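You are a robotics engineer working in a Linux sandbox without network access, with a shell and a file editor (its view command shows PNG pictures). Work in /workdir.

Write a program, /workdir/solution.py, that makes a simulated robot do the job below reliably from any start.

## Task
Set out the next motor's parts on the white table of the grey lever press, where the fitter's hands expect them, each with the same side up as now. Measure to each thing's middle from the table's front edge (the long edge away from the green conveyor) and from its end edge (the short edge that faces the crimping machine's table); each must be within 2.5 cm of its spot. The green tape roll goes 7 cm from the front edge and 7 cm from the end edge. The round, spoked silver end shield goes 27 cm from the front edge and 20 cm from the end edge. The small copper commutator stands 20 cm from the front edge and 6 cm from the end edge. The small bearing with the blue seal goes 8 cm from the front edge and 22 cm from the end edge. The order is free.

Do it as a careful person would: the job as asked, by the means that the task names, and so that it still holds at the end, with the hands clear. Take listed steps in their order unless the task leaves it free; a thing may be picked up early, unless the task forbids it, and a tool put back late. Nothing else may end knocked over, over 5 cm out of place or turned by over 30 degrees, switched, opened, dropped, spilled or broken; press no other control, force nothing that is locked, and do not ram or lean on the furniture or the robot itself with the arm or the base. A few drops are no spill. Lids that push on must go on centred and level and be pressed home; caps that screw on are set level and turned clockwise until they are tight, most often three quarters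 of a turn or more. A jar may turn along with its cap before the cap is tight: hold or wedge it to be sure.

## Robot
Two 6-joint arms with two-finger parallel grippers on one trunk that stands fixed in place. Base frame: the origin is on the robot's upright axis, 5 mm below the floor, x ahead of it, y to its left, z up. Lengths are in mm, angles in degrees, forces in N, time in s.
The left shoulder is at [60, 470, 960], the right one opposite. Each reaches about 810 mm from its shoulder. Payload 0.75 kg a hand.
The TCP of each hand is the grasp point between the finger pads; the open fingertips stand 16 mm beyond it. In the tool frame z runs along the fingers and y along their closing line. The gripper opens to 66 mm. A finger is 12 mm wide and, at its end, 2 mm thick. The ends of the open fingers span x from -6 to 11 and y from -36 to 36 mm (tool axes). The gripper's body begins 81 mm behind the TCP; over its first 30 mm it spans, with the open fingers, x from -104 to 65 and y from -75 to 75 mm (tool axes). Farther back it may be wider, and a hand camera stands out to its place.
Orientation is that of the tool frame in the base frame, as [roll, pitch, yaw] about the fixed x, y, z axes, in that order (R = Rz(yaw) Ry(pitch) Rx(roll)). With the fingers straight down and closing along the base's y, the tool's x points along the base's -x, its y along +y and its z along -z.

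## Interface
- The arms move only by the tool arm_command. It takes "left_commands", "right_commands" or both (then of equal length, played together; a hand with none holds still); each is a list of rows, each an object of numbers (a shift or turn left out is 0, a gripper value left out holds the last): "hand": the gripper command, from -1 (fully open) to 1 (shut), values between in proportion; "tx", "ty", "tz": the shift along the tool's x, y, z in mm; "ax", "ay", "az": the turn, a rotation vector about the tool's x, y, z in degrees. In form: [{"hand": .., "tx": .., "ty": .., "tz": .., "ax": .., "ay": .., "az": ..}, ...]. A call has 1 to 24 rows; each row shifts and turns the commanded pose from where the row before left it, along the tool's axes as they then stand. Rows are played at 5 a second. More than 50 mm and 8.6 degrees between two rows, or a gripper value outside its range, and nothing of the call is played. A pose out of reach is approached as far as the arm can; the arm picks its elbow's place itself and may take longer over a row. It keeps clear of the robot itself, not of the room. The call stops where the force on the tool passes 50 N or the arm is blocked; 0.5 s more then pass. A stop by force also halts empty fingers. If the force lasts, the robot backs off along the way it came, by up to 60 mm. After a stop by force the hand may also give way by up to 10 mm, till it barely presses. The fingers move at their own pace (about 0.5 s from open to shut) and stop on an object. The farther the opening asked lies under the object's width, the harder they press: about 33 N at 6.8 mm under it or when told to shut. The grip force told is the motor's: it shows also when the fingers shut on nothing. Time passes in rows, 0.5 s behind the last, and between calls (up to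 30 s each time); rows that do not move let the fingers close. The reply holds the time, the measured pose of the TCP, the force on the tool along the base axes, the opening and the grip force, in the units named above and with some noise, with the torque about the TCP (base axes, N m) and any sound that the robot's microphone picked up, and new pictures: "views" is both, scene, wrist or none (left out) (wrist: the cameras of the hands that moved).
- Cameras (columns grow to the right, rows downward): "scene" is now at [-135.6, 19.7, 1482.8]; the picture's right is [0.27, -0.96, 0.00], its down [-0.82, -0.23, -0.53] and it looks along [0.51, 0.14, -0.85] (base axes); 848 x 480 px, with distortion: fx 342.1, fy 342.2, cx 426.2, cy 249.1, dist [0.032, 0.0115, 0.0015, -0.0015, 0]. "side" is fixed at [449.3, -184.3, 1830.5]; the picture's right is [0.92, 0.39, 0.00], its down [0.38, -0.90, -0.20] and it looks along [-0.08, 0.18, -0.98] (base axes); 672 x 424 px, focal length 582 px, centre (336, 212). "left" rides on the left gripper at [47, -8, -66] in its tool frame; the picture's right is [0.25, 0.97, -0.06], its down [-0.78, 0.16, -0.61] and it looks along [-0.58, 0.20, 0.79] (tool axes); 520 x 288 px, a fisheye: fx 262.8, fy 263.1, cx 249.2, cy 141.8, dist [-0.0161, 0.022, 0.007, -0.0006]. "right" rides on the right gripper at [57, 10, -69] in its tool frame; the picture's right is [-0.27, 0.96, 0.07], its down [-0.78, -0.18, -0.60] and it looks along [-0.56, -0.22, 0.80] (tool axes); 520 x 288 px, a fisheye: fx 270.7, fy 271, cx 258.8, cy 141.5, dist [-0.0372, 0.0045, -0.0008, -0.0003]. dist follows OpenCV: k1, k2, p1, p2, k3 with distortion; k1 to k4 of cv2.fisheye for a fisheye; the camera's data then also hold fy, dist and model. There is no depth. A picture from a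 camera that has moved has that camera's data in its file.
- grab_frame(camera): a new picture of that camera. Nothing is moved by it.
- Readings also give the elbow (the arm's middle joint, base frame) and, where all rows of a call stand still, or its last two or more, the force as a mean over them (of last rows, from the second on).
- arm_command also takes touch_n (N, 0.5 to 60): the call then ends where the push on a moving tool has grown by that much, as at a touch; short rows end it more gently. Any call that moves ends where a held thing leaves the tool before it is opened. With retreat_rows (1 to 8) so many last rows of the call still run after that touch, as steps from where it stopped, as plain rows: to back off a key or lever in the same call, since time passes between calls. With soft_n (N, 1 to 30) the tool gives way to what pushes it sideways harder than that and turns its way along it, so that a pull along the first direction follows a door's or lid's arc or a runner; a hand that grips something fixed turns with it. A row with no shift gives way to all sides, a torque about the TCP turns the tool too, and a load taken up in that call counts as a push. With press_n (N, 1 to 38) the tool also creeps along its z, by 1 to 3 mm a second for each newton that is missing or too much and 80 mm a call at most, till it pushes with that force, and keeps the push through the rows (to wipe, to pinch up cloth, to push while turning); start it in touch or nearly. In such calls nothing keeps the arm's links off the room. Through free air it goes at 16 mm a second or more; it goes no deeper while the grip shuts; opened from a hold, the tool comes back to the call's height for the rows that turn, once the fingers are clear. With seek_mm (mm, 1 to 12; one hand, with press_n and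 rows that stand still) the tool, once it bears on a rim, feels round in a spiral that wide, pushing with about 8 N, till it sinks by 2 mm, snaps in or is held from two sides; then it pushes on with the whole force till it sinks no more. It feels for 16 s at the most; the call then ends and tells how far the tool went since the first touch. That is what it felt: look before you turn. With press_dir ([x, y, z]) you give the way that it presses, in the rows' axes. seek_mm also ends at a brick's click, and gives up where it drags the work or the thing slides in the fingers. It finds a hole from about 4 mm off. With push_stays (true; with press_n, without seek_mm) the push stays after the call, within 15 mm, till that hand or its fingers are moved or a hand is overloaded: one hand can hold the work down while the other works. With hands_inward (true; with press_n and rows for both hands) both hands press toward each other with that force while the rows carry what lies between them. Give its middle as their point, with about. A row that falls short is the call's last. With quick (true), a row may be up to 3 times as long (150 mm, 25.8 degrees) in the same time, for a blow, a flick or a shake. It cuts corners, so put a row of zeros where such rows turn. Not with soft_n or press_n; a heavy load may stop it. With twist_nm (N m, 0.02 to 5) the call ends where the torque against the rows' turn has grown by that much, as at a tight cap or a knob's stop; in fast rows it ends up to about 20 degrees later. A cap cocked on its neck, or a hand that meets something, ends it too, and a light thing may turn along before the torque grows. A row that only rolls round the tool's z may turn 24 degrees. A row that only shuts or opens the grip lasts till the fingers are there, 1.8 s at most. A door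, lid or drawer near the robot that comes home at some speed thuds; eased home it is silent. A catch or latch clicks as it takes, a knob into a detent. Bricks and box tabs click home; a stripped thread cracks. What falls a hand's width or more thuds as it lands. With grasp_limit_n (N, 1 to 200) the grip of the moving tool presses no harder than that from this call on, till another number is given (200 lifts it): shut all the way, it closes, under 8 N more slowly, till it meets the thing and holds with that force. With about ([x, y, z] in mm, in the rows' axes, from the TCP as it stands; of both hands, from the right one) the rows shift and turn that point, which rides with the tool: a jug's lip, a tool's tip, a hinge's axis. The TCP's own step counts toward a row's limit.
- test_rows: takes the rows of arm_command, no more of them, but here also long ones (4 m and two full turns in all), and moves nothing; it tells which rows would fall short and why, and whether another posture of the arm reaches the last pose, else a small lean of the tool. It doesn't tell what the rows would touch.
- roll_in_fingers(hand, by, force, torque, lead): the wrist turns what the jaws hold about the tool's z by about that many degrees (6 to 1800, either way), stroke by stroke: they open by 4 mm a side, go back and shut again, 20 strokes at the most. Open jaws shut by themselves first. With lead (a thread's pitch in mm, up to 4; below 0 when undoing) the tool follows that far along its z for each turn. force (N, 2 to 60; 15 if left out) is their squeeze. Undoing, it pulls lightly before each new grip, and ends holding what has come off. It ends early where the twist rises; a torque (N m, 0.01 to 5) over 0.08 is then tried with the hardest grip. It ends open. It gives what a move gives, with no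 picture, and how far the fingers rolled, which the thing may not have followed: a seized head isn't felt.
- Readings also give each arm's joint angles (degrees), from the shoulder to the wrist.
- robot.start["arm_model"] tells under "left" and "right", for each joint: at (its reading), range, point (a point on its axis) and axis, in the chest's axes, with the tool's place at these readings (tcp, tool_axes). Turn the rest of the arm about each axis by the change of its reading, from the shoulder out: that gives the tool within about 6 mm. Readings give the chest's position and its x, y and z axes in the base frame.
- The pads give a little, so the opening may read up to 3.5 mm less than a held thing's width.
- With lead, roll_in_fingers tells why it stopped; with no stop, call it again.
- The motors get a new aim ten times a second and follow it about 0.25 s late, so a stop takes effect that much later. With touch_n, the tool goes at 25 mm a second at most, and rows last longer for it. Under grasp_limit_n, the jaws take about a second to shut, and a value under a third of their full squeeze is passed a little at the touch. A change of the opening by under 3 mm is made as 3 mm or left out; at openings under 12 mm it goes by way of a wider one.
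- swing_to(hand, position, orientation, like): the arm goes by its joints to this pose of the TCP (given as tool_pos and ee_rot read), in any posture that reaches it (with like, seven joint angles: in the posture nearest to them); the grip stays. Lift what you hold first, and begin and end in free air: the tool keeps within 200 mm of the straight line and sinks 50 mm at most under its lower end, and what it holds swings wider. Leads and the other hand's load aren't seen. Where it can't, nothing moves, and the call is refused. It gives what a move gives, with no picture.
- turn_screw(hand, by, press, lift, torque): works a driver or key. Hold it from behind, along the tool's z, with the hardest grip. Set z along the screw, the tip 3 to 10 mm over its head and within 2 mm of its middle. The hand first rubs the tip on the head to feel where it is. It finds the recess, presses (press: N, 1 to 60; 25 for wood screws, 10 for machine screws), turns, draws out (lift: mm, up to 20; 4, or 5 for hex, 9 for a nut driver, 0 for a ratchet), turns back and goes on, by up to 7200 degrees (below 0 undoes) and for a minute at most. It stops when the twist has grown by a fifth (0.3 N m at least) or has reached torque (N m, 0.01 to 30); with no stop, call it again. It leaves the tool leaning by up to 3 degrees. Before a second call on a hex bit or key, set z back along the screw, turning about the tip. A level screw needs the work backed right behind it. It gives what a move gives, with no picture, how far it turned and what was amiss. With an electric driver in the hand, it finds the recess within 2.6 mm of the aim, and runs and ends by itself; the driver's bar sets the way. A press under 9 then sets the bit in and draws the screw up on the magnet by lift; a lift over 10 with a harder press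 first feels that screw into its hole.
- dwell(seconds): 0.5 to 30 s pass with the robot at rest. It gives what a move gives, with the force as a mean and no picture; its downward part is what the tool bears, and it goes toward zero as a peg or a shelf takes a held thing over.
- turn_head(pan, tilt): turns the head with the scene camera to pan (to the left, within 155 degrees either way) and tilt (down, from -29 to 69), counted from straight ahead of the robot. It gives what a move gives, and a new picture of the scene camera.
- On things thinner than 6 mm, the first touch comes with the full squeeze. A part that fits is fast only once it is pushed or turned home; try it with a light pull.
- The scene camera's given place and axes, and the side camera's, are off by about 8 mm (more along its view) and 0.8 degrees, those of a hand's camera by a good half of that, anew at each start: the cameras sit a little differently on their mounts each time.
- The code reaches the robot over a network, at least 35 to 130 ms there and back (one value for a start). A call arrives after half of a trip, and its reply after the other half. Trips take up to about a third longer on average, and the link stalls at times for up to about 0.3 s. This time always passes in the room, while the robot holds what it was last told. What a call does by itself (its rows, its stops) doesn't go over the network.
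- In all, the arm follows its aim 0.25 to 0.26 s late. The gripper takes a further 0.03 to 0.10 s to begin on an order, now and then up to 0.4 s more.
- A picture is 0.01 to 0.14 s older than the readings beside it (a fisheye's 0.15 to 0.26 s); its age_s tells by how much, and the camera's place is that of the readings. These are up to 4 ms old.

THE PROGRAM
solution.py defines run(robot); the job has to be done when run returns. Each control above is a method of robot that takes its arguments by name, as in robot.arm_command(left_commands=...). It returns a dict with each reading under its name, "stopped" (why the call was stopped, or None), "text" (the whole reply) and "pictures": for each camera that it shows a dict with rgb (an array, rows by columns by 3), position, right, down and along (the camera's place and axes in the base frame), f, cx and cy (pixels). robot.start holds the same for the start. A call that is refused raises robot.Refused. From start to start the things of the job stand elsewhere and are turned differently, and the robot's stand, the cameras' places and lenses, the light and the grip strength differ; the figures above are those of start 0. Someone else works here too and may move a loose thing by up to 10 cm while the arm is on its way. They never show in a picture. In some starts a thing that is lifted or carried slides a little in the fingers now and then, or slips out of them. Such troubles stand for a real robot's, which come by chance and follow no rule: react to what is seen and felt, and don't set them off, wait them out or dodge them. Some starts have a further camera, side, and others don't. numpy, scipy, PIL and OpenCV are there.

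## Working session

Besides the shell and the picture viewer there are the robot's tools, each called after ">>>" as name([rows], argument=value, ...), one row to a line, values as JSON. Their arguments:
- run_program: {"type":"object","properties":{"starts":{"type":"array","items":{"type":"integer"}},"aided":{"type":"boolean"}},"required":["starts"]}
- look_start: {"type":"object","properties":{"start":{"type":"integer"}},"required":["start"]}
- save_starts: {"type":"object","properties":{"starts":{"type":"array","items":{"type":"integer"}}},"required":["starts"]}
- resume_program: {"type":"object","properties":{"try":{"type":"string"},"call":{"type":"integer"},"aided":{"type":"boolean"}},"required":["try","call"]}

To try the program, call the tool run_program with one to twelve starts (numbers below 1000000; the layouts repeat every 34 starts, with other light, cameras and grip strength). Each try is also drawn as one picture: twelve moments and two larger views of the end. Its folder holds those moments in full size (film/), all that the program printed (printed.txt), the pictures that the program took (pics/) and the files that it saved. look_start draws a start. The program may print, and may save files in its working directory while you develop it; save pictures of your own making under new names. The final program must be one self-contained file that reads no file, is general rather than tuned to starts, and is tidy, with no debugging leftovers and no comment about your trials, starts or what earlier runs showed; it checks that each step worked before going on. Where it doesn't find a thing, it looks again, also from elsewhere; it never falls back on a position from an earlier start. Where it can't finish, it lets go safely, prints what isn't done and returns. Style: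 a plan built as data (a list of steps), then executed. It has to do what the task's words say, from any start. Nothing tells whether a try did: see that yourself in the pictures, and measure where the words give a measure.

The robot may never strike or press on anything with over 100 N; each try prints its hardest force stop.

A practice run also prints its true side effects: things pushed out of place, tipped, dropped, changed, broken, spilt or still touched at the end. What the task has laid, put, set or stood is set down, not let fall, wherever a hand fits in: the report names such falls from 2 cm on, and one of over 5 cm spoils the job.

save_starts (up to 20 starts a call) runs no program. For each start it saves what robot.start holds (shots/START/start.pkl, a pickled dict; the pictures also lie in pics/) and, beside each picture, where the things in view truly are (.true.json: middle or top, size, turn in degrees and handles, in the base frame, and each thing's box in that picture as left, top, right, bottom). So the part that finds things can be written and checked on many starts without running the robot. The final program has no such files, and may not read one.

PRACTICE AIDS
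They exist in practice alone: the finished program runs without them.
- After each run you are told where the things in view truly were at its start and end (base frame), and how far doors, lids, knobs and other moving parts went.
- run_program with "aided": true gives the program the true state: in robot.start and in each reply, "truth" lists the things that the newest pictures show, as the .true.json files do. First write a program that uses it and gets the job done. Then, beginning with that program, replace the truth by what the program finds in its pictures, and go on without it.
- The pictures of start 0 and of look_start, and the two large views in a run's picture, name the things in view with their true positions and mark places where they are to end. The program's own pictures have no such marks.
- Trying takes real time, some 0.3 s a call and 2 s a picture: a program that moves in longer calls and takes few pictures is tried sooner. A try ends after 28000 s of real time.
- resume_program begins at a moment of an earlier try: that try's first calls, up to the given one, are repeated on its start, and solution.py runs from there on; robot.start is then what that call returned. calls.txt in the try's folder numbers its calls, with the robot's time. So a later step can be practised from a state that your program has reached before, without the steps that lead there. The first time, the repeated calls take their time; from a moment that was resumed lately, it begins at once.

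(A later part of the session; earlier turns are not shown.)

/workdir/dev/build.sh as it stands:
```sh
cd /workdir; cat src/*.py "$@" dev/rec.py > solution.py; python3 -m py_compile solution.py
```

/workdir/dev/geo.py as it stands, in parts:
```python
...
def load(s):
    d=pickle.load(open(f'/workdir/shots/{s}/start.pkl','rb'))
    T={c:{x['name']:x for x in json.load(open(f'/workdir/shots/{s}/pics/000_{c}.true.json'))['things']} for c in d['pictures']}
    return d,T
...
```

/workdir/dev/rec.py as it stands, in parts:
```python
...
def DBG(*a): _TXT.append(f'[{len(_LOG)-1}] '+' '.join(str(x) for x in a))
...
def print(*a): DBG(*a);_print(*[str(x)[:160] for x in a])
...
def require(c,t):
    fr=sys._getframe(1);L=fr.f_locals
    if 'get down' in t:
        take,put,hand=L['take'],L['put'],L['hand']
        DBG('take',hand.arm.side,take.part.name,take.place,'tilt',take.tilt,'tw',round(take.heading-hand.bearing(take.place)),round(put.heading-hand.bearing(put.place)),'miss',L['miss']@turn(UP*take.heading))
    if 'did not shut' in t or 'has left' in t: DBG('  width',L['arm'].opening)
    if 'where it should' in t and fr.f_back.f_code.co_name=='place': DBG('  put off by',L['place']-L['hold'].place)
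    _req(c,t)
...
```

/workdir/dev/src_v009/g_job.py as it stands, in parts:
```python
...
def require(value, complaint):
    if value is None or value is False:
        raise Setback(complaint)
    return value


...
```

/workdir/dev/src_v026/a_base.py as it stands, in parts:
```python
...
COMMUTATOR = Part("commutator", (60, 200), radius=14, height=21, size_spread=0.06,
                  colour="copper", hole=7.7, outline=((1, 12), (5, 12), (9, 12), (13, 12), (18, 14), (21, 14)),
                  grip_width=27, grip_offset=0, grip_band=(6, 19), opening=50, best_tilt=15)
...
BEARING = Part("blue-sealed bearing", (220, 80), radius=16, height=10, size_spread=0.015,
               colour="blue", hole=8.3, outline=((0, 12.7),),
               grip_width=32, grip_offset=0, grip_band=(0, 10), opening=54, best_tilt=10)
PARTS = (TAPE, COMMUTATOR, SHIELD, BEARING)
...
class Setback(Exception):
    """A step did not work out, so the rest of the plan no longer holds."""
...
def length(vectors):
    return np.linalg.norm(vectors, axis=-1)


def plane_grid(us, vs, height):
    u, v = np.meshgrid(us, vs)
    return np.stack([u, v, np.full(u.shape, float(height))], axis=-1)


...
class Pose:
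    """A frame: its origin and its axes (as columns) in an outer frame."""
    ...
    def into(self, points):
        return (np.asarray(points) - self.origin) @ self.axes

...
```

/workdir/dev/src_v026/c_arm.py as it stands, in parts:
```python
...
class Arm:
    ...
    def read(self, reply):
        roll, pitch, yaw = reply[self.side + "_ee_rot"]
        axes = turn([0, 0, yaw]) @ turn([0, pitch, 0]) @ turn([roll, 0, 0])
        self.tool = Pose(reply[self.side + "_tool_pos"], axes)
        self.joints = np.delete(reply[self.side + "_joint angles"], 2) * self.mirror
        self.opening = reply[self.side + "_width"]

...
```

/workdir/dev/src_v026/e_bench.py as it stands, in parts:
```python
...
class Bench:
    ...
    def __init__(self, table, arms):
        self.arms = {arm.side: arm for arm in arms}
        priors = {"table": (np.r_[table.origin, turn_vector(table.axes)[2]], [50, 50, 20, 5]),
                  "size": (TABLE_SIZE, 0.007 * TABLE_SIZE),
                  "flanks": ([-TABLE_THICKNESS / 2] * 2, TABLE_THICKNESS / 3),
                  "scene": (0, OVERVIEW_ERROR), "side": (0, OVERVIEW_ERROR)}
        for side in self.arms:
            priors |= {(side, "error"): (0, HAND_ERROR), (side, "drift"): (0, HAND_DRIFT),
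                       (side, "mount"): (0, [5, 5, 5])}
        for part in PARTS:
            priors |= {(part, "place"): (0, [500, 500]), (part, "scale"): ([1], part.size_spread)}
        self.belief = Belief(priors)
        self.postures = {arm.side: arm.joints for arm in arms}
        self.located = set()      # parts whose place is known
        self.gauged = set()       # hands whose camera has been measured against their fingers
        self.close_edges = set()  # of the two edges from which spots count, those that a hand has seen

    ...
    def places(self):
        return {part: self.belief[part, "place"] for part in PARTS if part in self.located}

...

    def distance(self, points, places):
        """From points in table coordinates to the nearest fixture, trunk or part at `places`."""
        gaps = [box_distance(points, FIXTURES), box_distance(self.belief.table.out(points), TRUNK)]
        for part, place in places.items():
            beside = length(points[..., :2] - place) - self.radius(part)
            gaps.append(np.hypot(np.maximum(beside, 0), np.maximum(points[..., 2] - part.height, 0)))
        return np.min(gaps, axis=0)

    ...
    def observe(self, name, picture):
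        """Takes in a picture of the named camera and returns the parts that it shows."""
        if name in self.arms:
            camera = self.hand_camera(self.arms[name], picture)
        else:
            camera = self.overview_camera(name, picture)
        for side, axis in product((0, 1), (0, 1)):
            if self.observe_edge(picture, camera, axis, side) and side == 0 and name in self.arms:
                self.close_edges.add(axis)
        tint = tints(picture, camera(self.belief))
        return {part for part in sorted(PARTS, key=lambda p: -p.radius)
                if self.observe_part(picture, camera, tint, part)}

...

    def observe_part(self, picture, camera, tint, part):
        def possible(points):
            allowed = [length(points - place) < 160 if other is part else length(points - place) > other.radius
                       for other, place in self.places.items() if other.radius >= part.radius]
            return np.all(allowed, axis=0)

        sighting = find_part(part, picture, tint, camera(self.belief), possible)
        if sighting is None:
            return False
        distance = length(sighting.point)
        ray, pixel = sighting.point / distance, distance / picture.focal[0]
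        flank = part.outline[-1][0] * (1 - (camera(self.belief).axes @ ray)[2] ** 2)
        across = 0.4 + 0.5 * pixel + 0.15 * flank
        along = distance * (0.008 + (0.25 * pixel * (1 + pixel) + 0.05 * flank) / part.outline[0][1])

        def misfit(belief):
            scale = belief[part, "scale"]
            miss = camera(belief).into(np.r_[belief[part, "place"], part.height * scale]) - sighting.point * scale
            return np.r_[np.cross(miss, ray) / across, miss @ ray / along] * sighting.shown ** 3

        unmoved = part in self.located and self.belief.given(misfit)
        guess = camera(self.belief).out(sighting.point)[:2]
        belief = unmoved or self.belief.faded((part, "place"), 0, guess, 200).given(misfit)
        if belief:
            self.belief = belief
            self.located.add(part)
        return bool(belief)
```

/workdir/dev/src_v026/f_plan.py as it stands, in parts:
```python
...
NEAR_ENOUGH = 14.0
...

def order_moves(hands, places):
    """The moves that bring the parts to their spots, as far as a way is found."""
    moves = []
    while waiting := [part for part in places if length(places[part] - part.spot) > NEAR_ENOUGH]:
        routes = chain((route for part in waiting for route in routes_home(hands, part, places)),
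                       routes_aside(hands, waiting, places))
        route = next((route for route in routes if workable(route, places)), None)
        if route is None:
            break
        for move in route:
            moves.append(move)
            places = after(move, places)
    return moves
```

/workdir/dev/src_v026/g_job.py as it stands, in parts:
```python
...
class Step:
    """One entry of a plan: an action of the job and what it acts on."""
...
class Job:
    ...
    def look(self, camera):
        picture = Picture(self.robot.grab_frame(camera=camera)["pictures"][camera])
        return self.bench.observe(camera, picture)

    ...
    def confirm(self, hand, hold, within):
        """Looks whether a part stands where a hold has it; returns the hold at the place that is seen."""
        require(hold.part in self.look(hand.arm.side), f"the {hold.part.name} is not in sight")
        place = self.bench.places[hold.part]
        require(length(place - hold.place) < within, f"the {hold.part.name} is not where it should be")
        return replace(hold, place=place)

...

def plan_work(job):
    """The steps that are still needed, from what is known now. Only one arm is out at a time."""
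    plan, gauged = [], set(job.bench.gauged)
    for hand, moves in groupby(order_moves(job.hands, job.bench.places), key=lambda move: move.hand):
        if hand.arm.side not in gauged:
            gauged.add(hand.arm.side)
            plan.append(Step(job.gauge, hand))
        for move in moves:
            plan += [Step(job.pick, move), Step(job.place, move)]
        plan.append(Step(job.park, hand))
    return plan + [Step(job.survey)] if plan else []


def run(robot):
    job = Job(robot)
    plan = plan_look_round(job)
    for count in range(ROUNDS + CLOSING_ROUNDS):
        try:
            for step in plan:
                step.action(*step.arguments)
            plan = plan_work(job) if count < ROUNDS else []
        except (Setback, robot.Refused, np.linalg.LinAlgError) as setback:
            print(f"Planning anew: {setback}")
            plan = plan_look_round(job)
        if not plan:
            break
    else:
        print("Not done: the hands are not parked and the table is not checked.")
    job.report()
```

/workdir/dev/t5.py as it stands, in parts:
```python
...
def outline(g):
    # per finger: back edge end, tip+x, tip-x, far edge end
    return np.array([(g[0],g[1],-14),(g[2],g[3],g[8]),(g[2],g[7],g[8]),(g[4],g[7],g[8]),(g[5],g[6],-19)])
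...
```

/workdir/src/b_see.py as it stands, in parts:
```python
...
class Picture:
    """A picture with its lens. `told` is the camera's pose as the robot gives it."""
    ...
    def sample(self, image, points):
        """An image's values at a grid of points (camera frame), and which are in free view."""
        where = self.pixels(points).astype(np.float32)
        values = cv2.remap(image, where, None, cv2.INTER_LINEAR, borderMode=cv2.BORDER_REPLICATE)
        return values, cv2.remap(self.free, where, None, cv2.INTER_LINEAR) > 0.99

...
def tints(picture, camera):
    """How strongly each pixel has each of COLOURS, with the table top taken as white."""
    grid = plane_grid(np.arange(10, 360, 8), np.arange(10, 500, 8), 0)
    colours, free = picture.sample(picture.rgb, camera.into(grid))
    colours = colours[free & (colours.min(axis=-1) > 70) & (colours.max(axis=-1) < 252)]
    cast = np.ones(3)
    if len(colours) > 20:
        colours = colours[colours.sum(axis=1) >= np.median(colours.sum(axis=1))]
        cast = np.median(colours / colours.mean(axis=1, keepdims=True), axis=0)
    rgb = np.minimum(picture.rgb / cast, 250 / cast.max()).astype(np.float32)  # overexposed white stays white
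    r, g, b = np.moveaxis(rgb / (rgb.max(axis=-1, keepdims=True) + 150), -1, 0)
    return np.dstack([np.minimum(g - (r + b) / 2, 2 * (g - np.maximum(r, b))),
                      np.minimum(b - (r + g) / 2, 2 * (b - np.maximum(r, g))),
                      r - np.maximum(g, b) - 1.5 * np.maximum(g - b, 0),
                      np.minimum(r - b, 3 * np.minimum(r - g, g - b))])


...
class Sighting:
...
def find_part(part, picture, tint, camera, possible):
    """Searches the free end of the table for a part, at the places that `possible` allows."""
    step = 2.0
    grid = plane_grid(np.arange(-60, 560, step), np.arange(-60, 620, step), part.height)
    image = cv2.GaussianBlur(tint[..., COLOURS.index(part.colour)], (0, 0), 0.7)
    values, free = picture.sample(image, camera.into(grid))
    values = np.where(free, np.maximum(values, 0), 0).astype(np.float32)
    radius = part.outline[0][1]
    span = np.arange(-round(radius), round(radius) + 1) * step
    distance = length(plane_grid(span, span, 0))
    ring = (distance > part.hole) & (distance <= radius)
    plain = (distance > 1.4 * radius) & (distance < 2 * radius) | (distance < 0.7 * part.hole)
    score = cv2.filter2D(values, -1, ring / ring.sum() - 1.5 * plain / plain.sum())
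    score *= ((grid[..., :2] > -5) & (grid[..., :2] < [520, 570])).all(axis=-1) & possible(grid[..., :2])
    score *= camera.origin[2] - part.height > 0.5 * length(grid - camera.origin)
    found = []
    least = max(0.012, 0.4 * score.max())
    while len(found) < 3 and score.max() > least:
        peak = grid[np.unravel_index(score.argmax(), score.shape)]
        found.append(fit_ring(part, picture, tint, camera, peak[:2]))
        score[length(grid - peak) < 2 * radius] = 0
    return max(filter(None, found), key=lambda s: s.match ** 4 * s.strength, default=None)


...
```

```bash
cd /workdir && python3 - <<'E'
s=open('src/b_see.py').read()
i,j=s.index('    cast = np.ones(3)'),s.index('    r, g, b = np.moveaxis')
s=s[:i]+'''    white = np.full(3, 250.0)
    if len(colours) > 20:
        low, high = np.percentile(colours.sum(axis=1), [20, 55])
        white = np.median(colours[(colours.sum(axis=1) >= low) & (colours.sum(axis=1) <= high)], axis=0)
    ceiling = min(HEAD, 250 / white.max())  # so that what is overexposed takes on no colour
    rgb = (np.minimum(picture.rgb / white, ceiling) * white.mean()).astype(np.float32)
'''+s[j:]
s=s.replace('- 1.5 * np.maximum(g - b, 0)','- np.maximum(g - b, 0)').replace('< [520, 570]','< [520, 500]')
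open('src/b_see.py','w').write(s)
E
cat > dev/t28.py <<'E'
exec(open('/workdir/dev/lib.py').read())
if sys.argv[1]=='old': exec(open('/workdir/dev/src_v026/b_see.py').read())
else: HEAD=float(sys.argv[1])
C=pickle.load(open('/tmp/cache.pkl','rb'));S={};rng=np.random.default_rng(0);gains=(1,.6,1.25)
for c in C:
    p=Picture(c['data']);p.free=c['free'].astype(np.float32);cam=Pose(c['o'],c['ax']);known=c['known'];rgb=p.rgb
    for g in gains:
        p.rgb=rgb if g==1 else np.clip(np.minimum(rgb*g,255)*rng.uniform(.9,1.0,3),0,255).astype(np.float32);ti=tints(p,cam)
        for P in PARTS:
            k=P.name[0];st=S.setdefault((c['cam'][0]=='s',g,k),dict(n=0,miss=0,false=0,m=[],s=[]))
            if k not in known: continue
            oth=lambda x:np.all([length(x-known[q.name[0]])>q.radius for q in PARTS if q.radius>P.radius and q.name[0] in known]+[length(x)>-1],axis=0)
            sp=np.array([-1,0,1])*(P.outline[0][1]+3)
            if p.sample(p.rgb,cam.into(plane_grid(known[k][0]+sp,known[k][1]+sp,P.height)))[1].all() and cam.origin[2]-P.height>.52*length(np.r_[known[k],P.height]-cam.origin):
                s=find_part(P,p,ti,cam,oth);st['n']+=1
                ok=s is not None and length((lambda r:cam.origin+r*(P.height-cam.origin[2])/r[2])(cam.axes@s.point)[:2]-known[k])<28
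                if ok: st['m'].append(s.match);st['s'].append(s.strength)
                else: st['miss']+=1
            st['false']+=find_part(P,p,ti,cam,lambda x:oth(x)&(length(x-known[k])>2*P.radius+25)) is not None
print(sys.argv[1])
for o in (True,False):
  for g in gains: print('SH'[1-o],g,' | '.join(f"{k} {v['miss']}/{v['n']} f{v['false']} m{np.percentile(v['m'],3):.2f} s{min(v['s']):.2f}" for (oo,h,k),v in S.items() if h==g and oo==o))
E
for pair in "old 1.0" "1.1 9"; do set -- $pair; (timeout 280 python3 dev/t28.py $1 > /tmp/a0.txt 2>&1 & timeout 280 python3 dev/t28.py $2 > /tmp/a1.txt 2>&1; wait); cat /tmp/a0.txt /tmp/a1.txt; done
```

```text
old
S 1 t 0/61 f0 m0.92 s0.08 | c 0/67 f3 m0.95 s0.26 | e 3/67 f1 m0.90 s0.18 | b 1/67 f21 m0.86 s0.18
S 0.6 t 0/61 f0 m0.92 s0.06 | c 0/67 f3 m0.93 s0.18 | e 5/67 f0 m0.93 s0.13 | b 0/67 f0 m0.94 s0.11
S 1.25 t 0/61 f1 m0.89 s0.08 | c 0/67 f8 m0.94 s0.30 | e 7/67 f0 m0.88 s0.14 | b 1/67 f5 m0.85 s0.09
H 1 t 0/10 f0 m0.88 s0.11 | c 1/61 f1 m0.92 s0.20 | e 0/40 f0 m0.97 s0.28 | b 0/61 f5 m0.97 s0.28
H 0.6 t 0/10 f0 m0.89 s0.07 | c 1/61 f1 m0.92 s0.14 | e 0/40 f0 m0.97 s0.20 | b 0/61 f3 m0.98 s0.18
H 1.25 t 0/10 f2 m0.88 s0.12 | c 1/61 f5 m0.90 s0.26 | e 0/40 f1 m0.97 s0.29 | b 0/61 f2 m0.98 s0.14
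1.0
S 1 t 5/61 f0 m0.89 s0.06 | c 0/67 f3 m0.93 s0.25 | e 2/67 f0 m0.82 s0.21 | b 3/67 f0 m0.78 s0.11
S 0.6 t 0/61 f0 m0.93 s0.06 | c 0/67 f1 m0.94 s0.18 | e 0/67 f0 m0.93 s0.16 | b 0/67 f0 m0.94 s0.13
S 1.25 t 11/61 f1 m0.86 s0.06 | c 0/67 f6 m0.90 s0.28 | e 12/67 f1 m0.80 s0.14 | b 16/67 f1 m0.85 s0.09
H 1 t 0/10 f0 m0.88 s0.11 | c 1/61 f1 m0.91 s0.19 | e 0/40 f0 m0.97 s0.29 | b 0/61 f0 m0.97 s0.19
H 0.6 t 0/10 f0 m0.89 s0.07 | c 0/61 f1 m0.91 s0.14 | e 0/40 f0 m0.97 s0.21 | b 0/61 f0 m0.98 s0.21
H 1.25 t 0/10 f2 m0.88 s0.11 | c 1/61 f3 m0.90 s0.23 | e 0/40 f0 m0.94 s0.16 | b 0/61 f0 m0.94 s0.14
1.1
S 1 t 0/61 f0 m0.85 s0.05 | c 0/67 f1 m0.94 s0.25 | e 0/67 f0 m0.85 s0.22 | b 1/67 f0 m0.84 s0.13
S 0.6 t 0/61 f0 m0.93 s0.06 | c 0/67 f1 m0.94 s0.18 | e 0/67 f0 m0.93 s0.16 | b 0/67 f0 m0.93 s0.14
S 1.25 t 3/61 f1 m0.83 s0.05 | c 0/67 f5 m0.92 s0.28 | e 8/67 f2 m0.82 s0.18 | b 9/67 f2 m0.79 s0.09
H 1 t 0/10 f0 m0.88 s0.11 | c 1/61 f1 m0.91 s0.20 | e 0/40 f0 m0.97 s0.29 | b 0/61 f1 m0.97 s0.25
H 0.6 t 0/10 f0 m0.89 s0.07 | c 1/61 f1 m0.92 s0.14 | e 0/40 f0 m0.97 s0.21 | b 0/61 f0 m0.98 s0.21
H 1.25 t 0/10 f2 m0.88 s0.11 | c 1/61 f3 m0.90 s0.23 | e 0/40 f0 m0.96 s0.21 | b 0/61 f0 m0.96 s0.14
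9
S 1 t 0/61 f0 m0.92 s0.08 | c 0/67 f1 m0.95 s0.25 | e 0/67 f0 m0.90 s0.22 | b 0/67 f0 m0.92 s0.21
S 0.6 t 0/61 f0 m0.93 s0.06 | c 0/67 f1 m0.94 s0.18 | e 0/67 f0 m0.93 s0.16 | b 0/67 f0 m0.93 s0.14
S 1.25 t 0/61 f1 m0.88 s0.08 | c 0/67 f5 m0.94 s0.28 | e 7/67 f1 m0.90 s0.21 | b 0/67 f2 m0.84 s0.09
H 1 t 0/10 f0 m0.88 s0.11 | c 1/61 f1 m0.91 s0.20 | e 0/40 f0 m0.97 s0.29 | b 0/61 f1 m0.98 s0.28
H 0.6 t 0/10 f0 m0.89 s0.07 | c 1/61 f1 m0.92 s0.14 | e 0/40 f0 m0.97 s0.21 | b 0/61 f4 m0.98 s0.21
H 1.25 t 0/10 f2 m0.88 s0.11 | c 1/61 f3 m0.91 s0.23 | e 0/40 f0 m0.97 s0.29 | b 0/61 f1 m0.98 s0.14
```

```bash
cd /workdir && python3 - <<'E'
def sub(f,a,b):
    s=open(f).read();assert s.count(a)==1,(f,a,s.count(a));open(f,'w').write(s.replace(a,b))
s=open('src/b_see.py').read()
i,j=s.index('    white = np.full(3'),s.index('    r, g, b = np.moveaxis')
s=s[:i]+'''    cast = np.ones(3)
    if len(colours) > 20:
        middling = colours[np.argsort(colours.sum(axis=1))[len(colours) // 5:len(colours) * 5 // 9]]
        cast = np.median(middling / middling.mean(axis=1, keepdims=True), axis=0)
    rgb = np.minimum(picture.rgb / cast, 250 / cast.max()).astype(np.float32)  # overexposed white stays white
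'''+s[j:]
open('src/b_see.py','w').write(s)
e='src/e_bench.py';g='src/g_job.py';f='src/f_plan.py'
sub(e,'''        self.gauged = set() ''','''        self.doubts = []          # (part, place) where only a hand's camera is believed
        self.gauged = set() ''')
sub(e,'''    def distance(self, points, places):''','''    def doubt(self, part):
        self.doubts.append((part, self.places[part]))

    def in_doubt(self, part, points):
        return np.any([length(points - place) < 25 for other, place in self.doubts if other is part], axis=0)

    def distance(self, points, places):''')
sub(e,'if self.observe_part(picture, camera, tint, part)}','if self.observe_part(picture, camera, tint, part, close=name in self.arms)}')
sub(e,'def observe_part(self, picture, camera, tint, part):','def observe_part(self, picture, camera, tint, part, close):')
sub(e,'return np.all(allowed, axis=0)\n','return np.all(allowed, axis=0) & (close | ~self.in_doubt(part, points))\n')
sub(g,'''        require(hold.part in self.look(hand.arm.side), f"the {hold.part.name} is not in sight")
''','''        if hold.part not in self.look(hand.arm.side):
            self.bench.doubt(hold.part)
            raise Setback(f"the {hold.part.name} is not in sight")
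''')
sub(f,'''def order_moves(hands, places):''','''def off_their_spots(places):
    return [part for part in places if length(places[part] - part.spot) > NEAR_ENOUGH]


def order_moves(hands, places):''')
sub(f,'while waiting := [part for part in places if length(places[part] - part.spot) > NEAR_ENOUGH]:','while waiting := off_their_spots(places):')
s=open(g).read();i,j=s.index('def plan_work'),s.index('def run(')
s=s[:i]+'''def plan_moves(job, moves):
    """The steps that make the moves. Only one arm is out at a time."""
    plan, gauged = [], set(job.bench.gauged)
    for hand, its_moves in groupby(moves, key=lambda move: move.hand):
        if hand.arm.side not in gauged:
            gauged.add(hand.arm.side)
            plan.append(Step(job.gauge, hand))
        for move in its_moves:
            plan += [Step(job.pick, move), Step(job.place, move)]
        plan.append(Step(job.park, hand))
    return plan


def plan_work(job):
    """The steps that are still needed. A part for which no move is found first gets a closer look."""
    bench = job.bench
    moves = order_moves(job.hands, bench.places)
    stuck = [part for part in off_their_spots(bench.places) if all(move.part is not part for move in moves)]
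    doubts = [Step(bench.doubt, part) for part in stuck if not bench.in_doubt(part, bench.places[part])]
    plan = doubts or plan_moves(job, moves)
    return plan + [Step(job.survey)] if plan else []


'''+s[j:]
open(g,'w').write(s)
E
# dev patch: phantom sightings in overview pictures that win unless `possible` forbids them
cat > dev/phantom.py <<'E'

_fp=find_part
def find_part(part,picture,tint,camera,possible):
    ghost={BEARING:(330.,490.),COMMUTATOR:(90.,330.)}.get(part)
    if ghost and not picture.fisheye and possible(np.array(ghost)):
        return Sighting(camera.into(np.r_[ghost,part.height]),.9,1.,.2)
    return _fp(part,picture,tint,camera,possible)
E
sh dev/build.sh dev/phantom.py
```

```text
(no output)
```

>>> run_program(starts=[125,183])

```text
start 125: the program ran to its end; ended at 204 s after 111 calls; force stops 0; side effects: none; picture: runs/027_start125/film.png
truly, at the start (base frame, mm): insulating tape middle [503.0, -345.0, 786.0], turned -2.0 degrees; lever press table top [387.0, -339.0, 777.0], turned -91.0 degrees; shield with bearing middle [326.0, -459.0, 787.0], turned 179.0 degrees; copper commutator middle [280.0, -345.0, 788.0], turned -8.0 degrees; blue-sealed bearing middle [371.0, -328.0, 782.0], turned 74.0 degrees; lever press ram middle [404.0, -609.0, 1042.0], slid to -0.0 (shut 0.0, open 60.0); press-fit bearing middle [326.0, -459.0, 801.0], slid to 0.0 (shut 0.0, open 9.0); lever press lever middle [490.0, -675.0, 1245.0], turned to -0.0 degrees (shut 0.0, open 100.0)
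truly, at the end (base frame, mm): insulating tape middle [264.0, -225.0, 786.0], turned -1.0 degrees; lever press table top [387.0, -339.0, 777.0], turned -91.0 degrees; shield with bearing middle [458.0, -359.0, 787.0], turned -168.0 degrees; copper commutator middle [392.0, -218.0, 788.0], turned -34.0 degrees; blue-sealed bearing middle [280.0, -373.0, 782.0], turned -15.0 degrees; lever press ram middle [404.0, -609.0, 1042.0], slid to -0.0 (shut 0.0, open 60.0); press-fit bearing middle [458.0, -359.0, 801.0], slid to 0.0 (shut 0.0, open 9.0); lever press lever middle [490.0, -675.0, 1245.0], turned to -0.0 degrees (shut 0.0, open 100.0)
truly, parts that move: lever press ram slides from 0 (shut) to 60 (open) mm: -0 at the start, -0 to -0 on the way, -0 at the end; press-fit bearing slides from 0 (shut) to 9 (open) mm: 0 at the start, 0 to 0 on the way, 0 at the end; lever press lever turns from 0 (shut) to 100 (open) degrees: -0 at the start, -0 to -0 on the way, -0 at the end
Planning anew: the tape roll is not where it should be
Planning anew: the commutator is not in sight
Planning anew: the blue-sealed bearing is not in sight
Planning anew: the right arm stopped: stopped in row 22 (right hand): the held thing left the tool; the commanded pose is now the measured one

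start 183: the program ran to its end; ended at 264 s after 136 calls; force stops 0; side effects: none; picture: runs/027_start183/film.png
truly, at the start (base frame, mm): insulating tape middle [575.0, 69.0, 785.0], turned 41.0 degrees; lever press table top [521.0, -62.0, 776.0], turned -50.0 degrees; shield with bearing middle [545.0, -192.0, 786.0], turned -149.0 degrees; copper commutator middle [415.0, -44.0, 786.0], turned 115.0 degrees; blue-sealed bearing middle [483.0, -78.0, 781.0], turned 100.0 degrees; press-fit bearing middle [545.0, -192.0, 800.0], slid to 0.0 (shut 0.0, open 9.0); lever press ram middle [710.0, -256.0, 1041.0], slid to -0.0 (shut 0.0, open 60.0)
truly, at the end (base frame, mm): insulating tape middle [353.0, -61.0, 785.0], turned 30.0 degrees; lever press table top [521.0, -62.0, 776.0], turned -50.0 degrees; shield with bearing middle [594.0, -27.0, 786.0], turned -138.0 degrees; copper commutator middle [451.0, 30.0, 786.0], turned 120.0 degrees; blue-sealed bearing middle [458.0, -171.0, 781.0], turned 94.0 degrees
truly, parts that move: press-fit bearing slides from 0 (shut) to 9 (open) mm: 0 at the start, 0 to 0 on the way, 0 at the end; lever press ram slides from 0 (shut) to 60 (open) mm: -0 at the start, -0 to -0 on the way, -0 at the end
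Planning anew: the tape roll is not where it should be
Planning anew: the commutator is not where it should be
Planning anew: the commutator is not where it should be
Planning anew: the commutator is not where it should be
Planning anew: the commutator is not in sight
```

```bash
cd /workdir && for s in 125 183; do grep -E "see (scene|side)|PLAN|anew" runs/027_start$s/dbg.txt | sed -E 's/ T \[.*//; s/x[01]\.[0-9]+//g; s/\.[0-9]\b//g' | cut -c1-130 | head -14; done
```

```text
[7]    see scene t[184 318] c[ 90. 330.] e[299 145] b[330. 490.]
[7] PLAN [('r', 't', [70, 70]), ('r', 'c', [60, 200]), ('r', 'e', [200, 270]), ('r', 'b', [220, 80])] 2
[16] Planning anew: the tape roll is not where it should be
[19]    see scene t[144 369] c[ 90 327. ] e[302 137. ] b[331 487]
[19] PLAN [('r', 't', [70, 70]), ('r', 'c', [60, 200]), ('r', 'e', [200, 270]), ('r', 'b', [220, 80])] 2
[42] Planning anew: the commutator is not in sight
[44]    see scene t[67.  73] e[301 137] b[330 488]
[45]    see side t[67 72] e[301 137] b[330.  489]
[46]    see scene t[67 72] c[187  88] e[302 137] b[330 489]
[46] PLAN [('r', 'c', [60, 200]), ('r', 'e', [200, 270]), ('r', 'b', [220, 80])] 1
[90] Planning anew: the blue-sealed bearing is not in sight
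[93]    see scene t[67 72] c[ 58 200] e[198 268]
[94]    see side t[67 72] c[ 58 200] e[198 268]
[95]    see scene t[67 72] c[ 58 199] e[198 268] b[168 181]
[6]    see scene t[116 322] c[100 125] e[300 130] b[330. 490.]
[6] PLAN [('l', 't', [70, 70]), ('l', 'c', [60, 200]), ('r', 'e', [200, 270])] 4
[7]    see scene t[116 323] c[100 125] e[300 130]
[8]    see side t[113 323] c[ 97 127] e[296 131]
[9]    see scene t[113 323] c[ 97 127] e[296 131] b[168 156]
[9] PLAN [('l', 't', [70, 70]), ('l', 'c', [60, 200]), ('r', 'e', [200, 270]), ('r', 'b', [220, 80])] 1
[19] Planning anew: the tape roll is not where it should be
[23]    see scene t[159.  368] c[ 96 127] e[295 131] b[167 156]
[23] PLAN [('l', 't', [70, 70]), ('l', 'c', [60, 200]), ('r', 'e', [200, 270]), ('r', 'b', [220, 80])] 1
[114]    see scene t[69 68] c[ 90 330] e[198 275] b[221  78]
[114] PLAN [('l', 'c', [60, 200])] 0
[117] Planning anew: the commutator is not where it should be
[120]    see scene t[69 68] c[ 90 330] e[198 275] b[221  78]
[120] PLAN [('l', 'c', [60, 200])] 0
```

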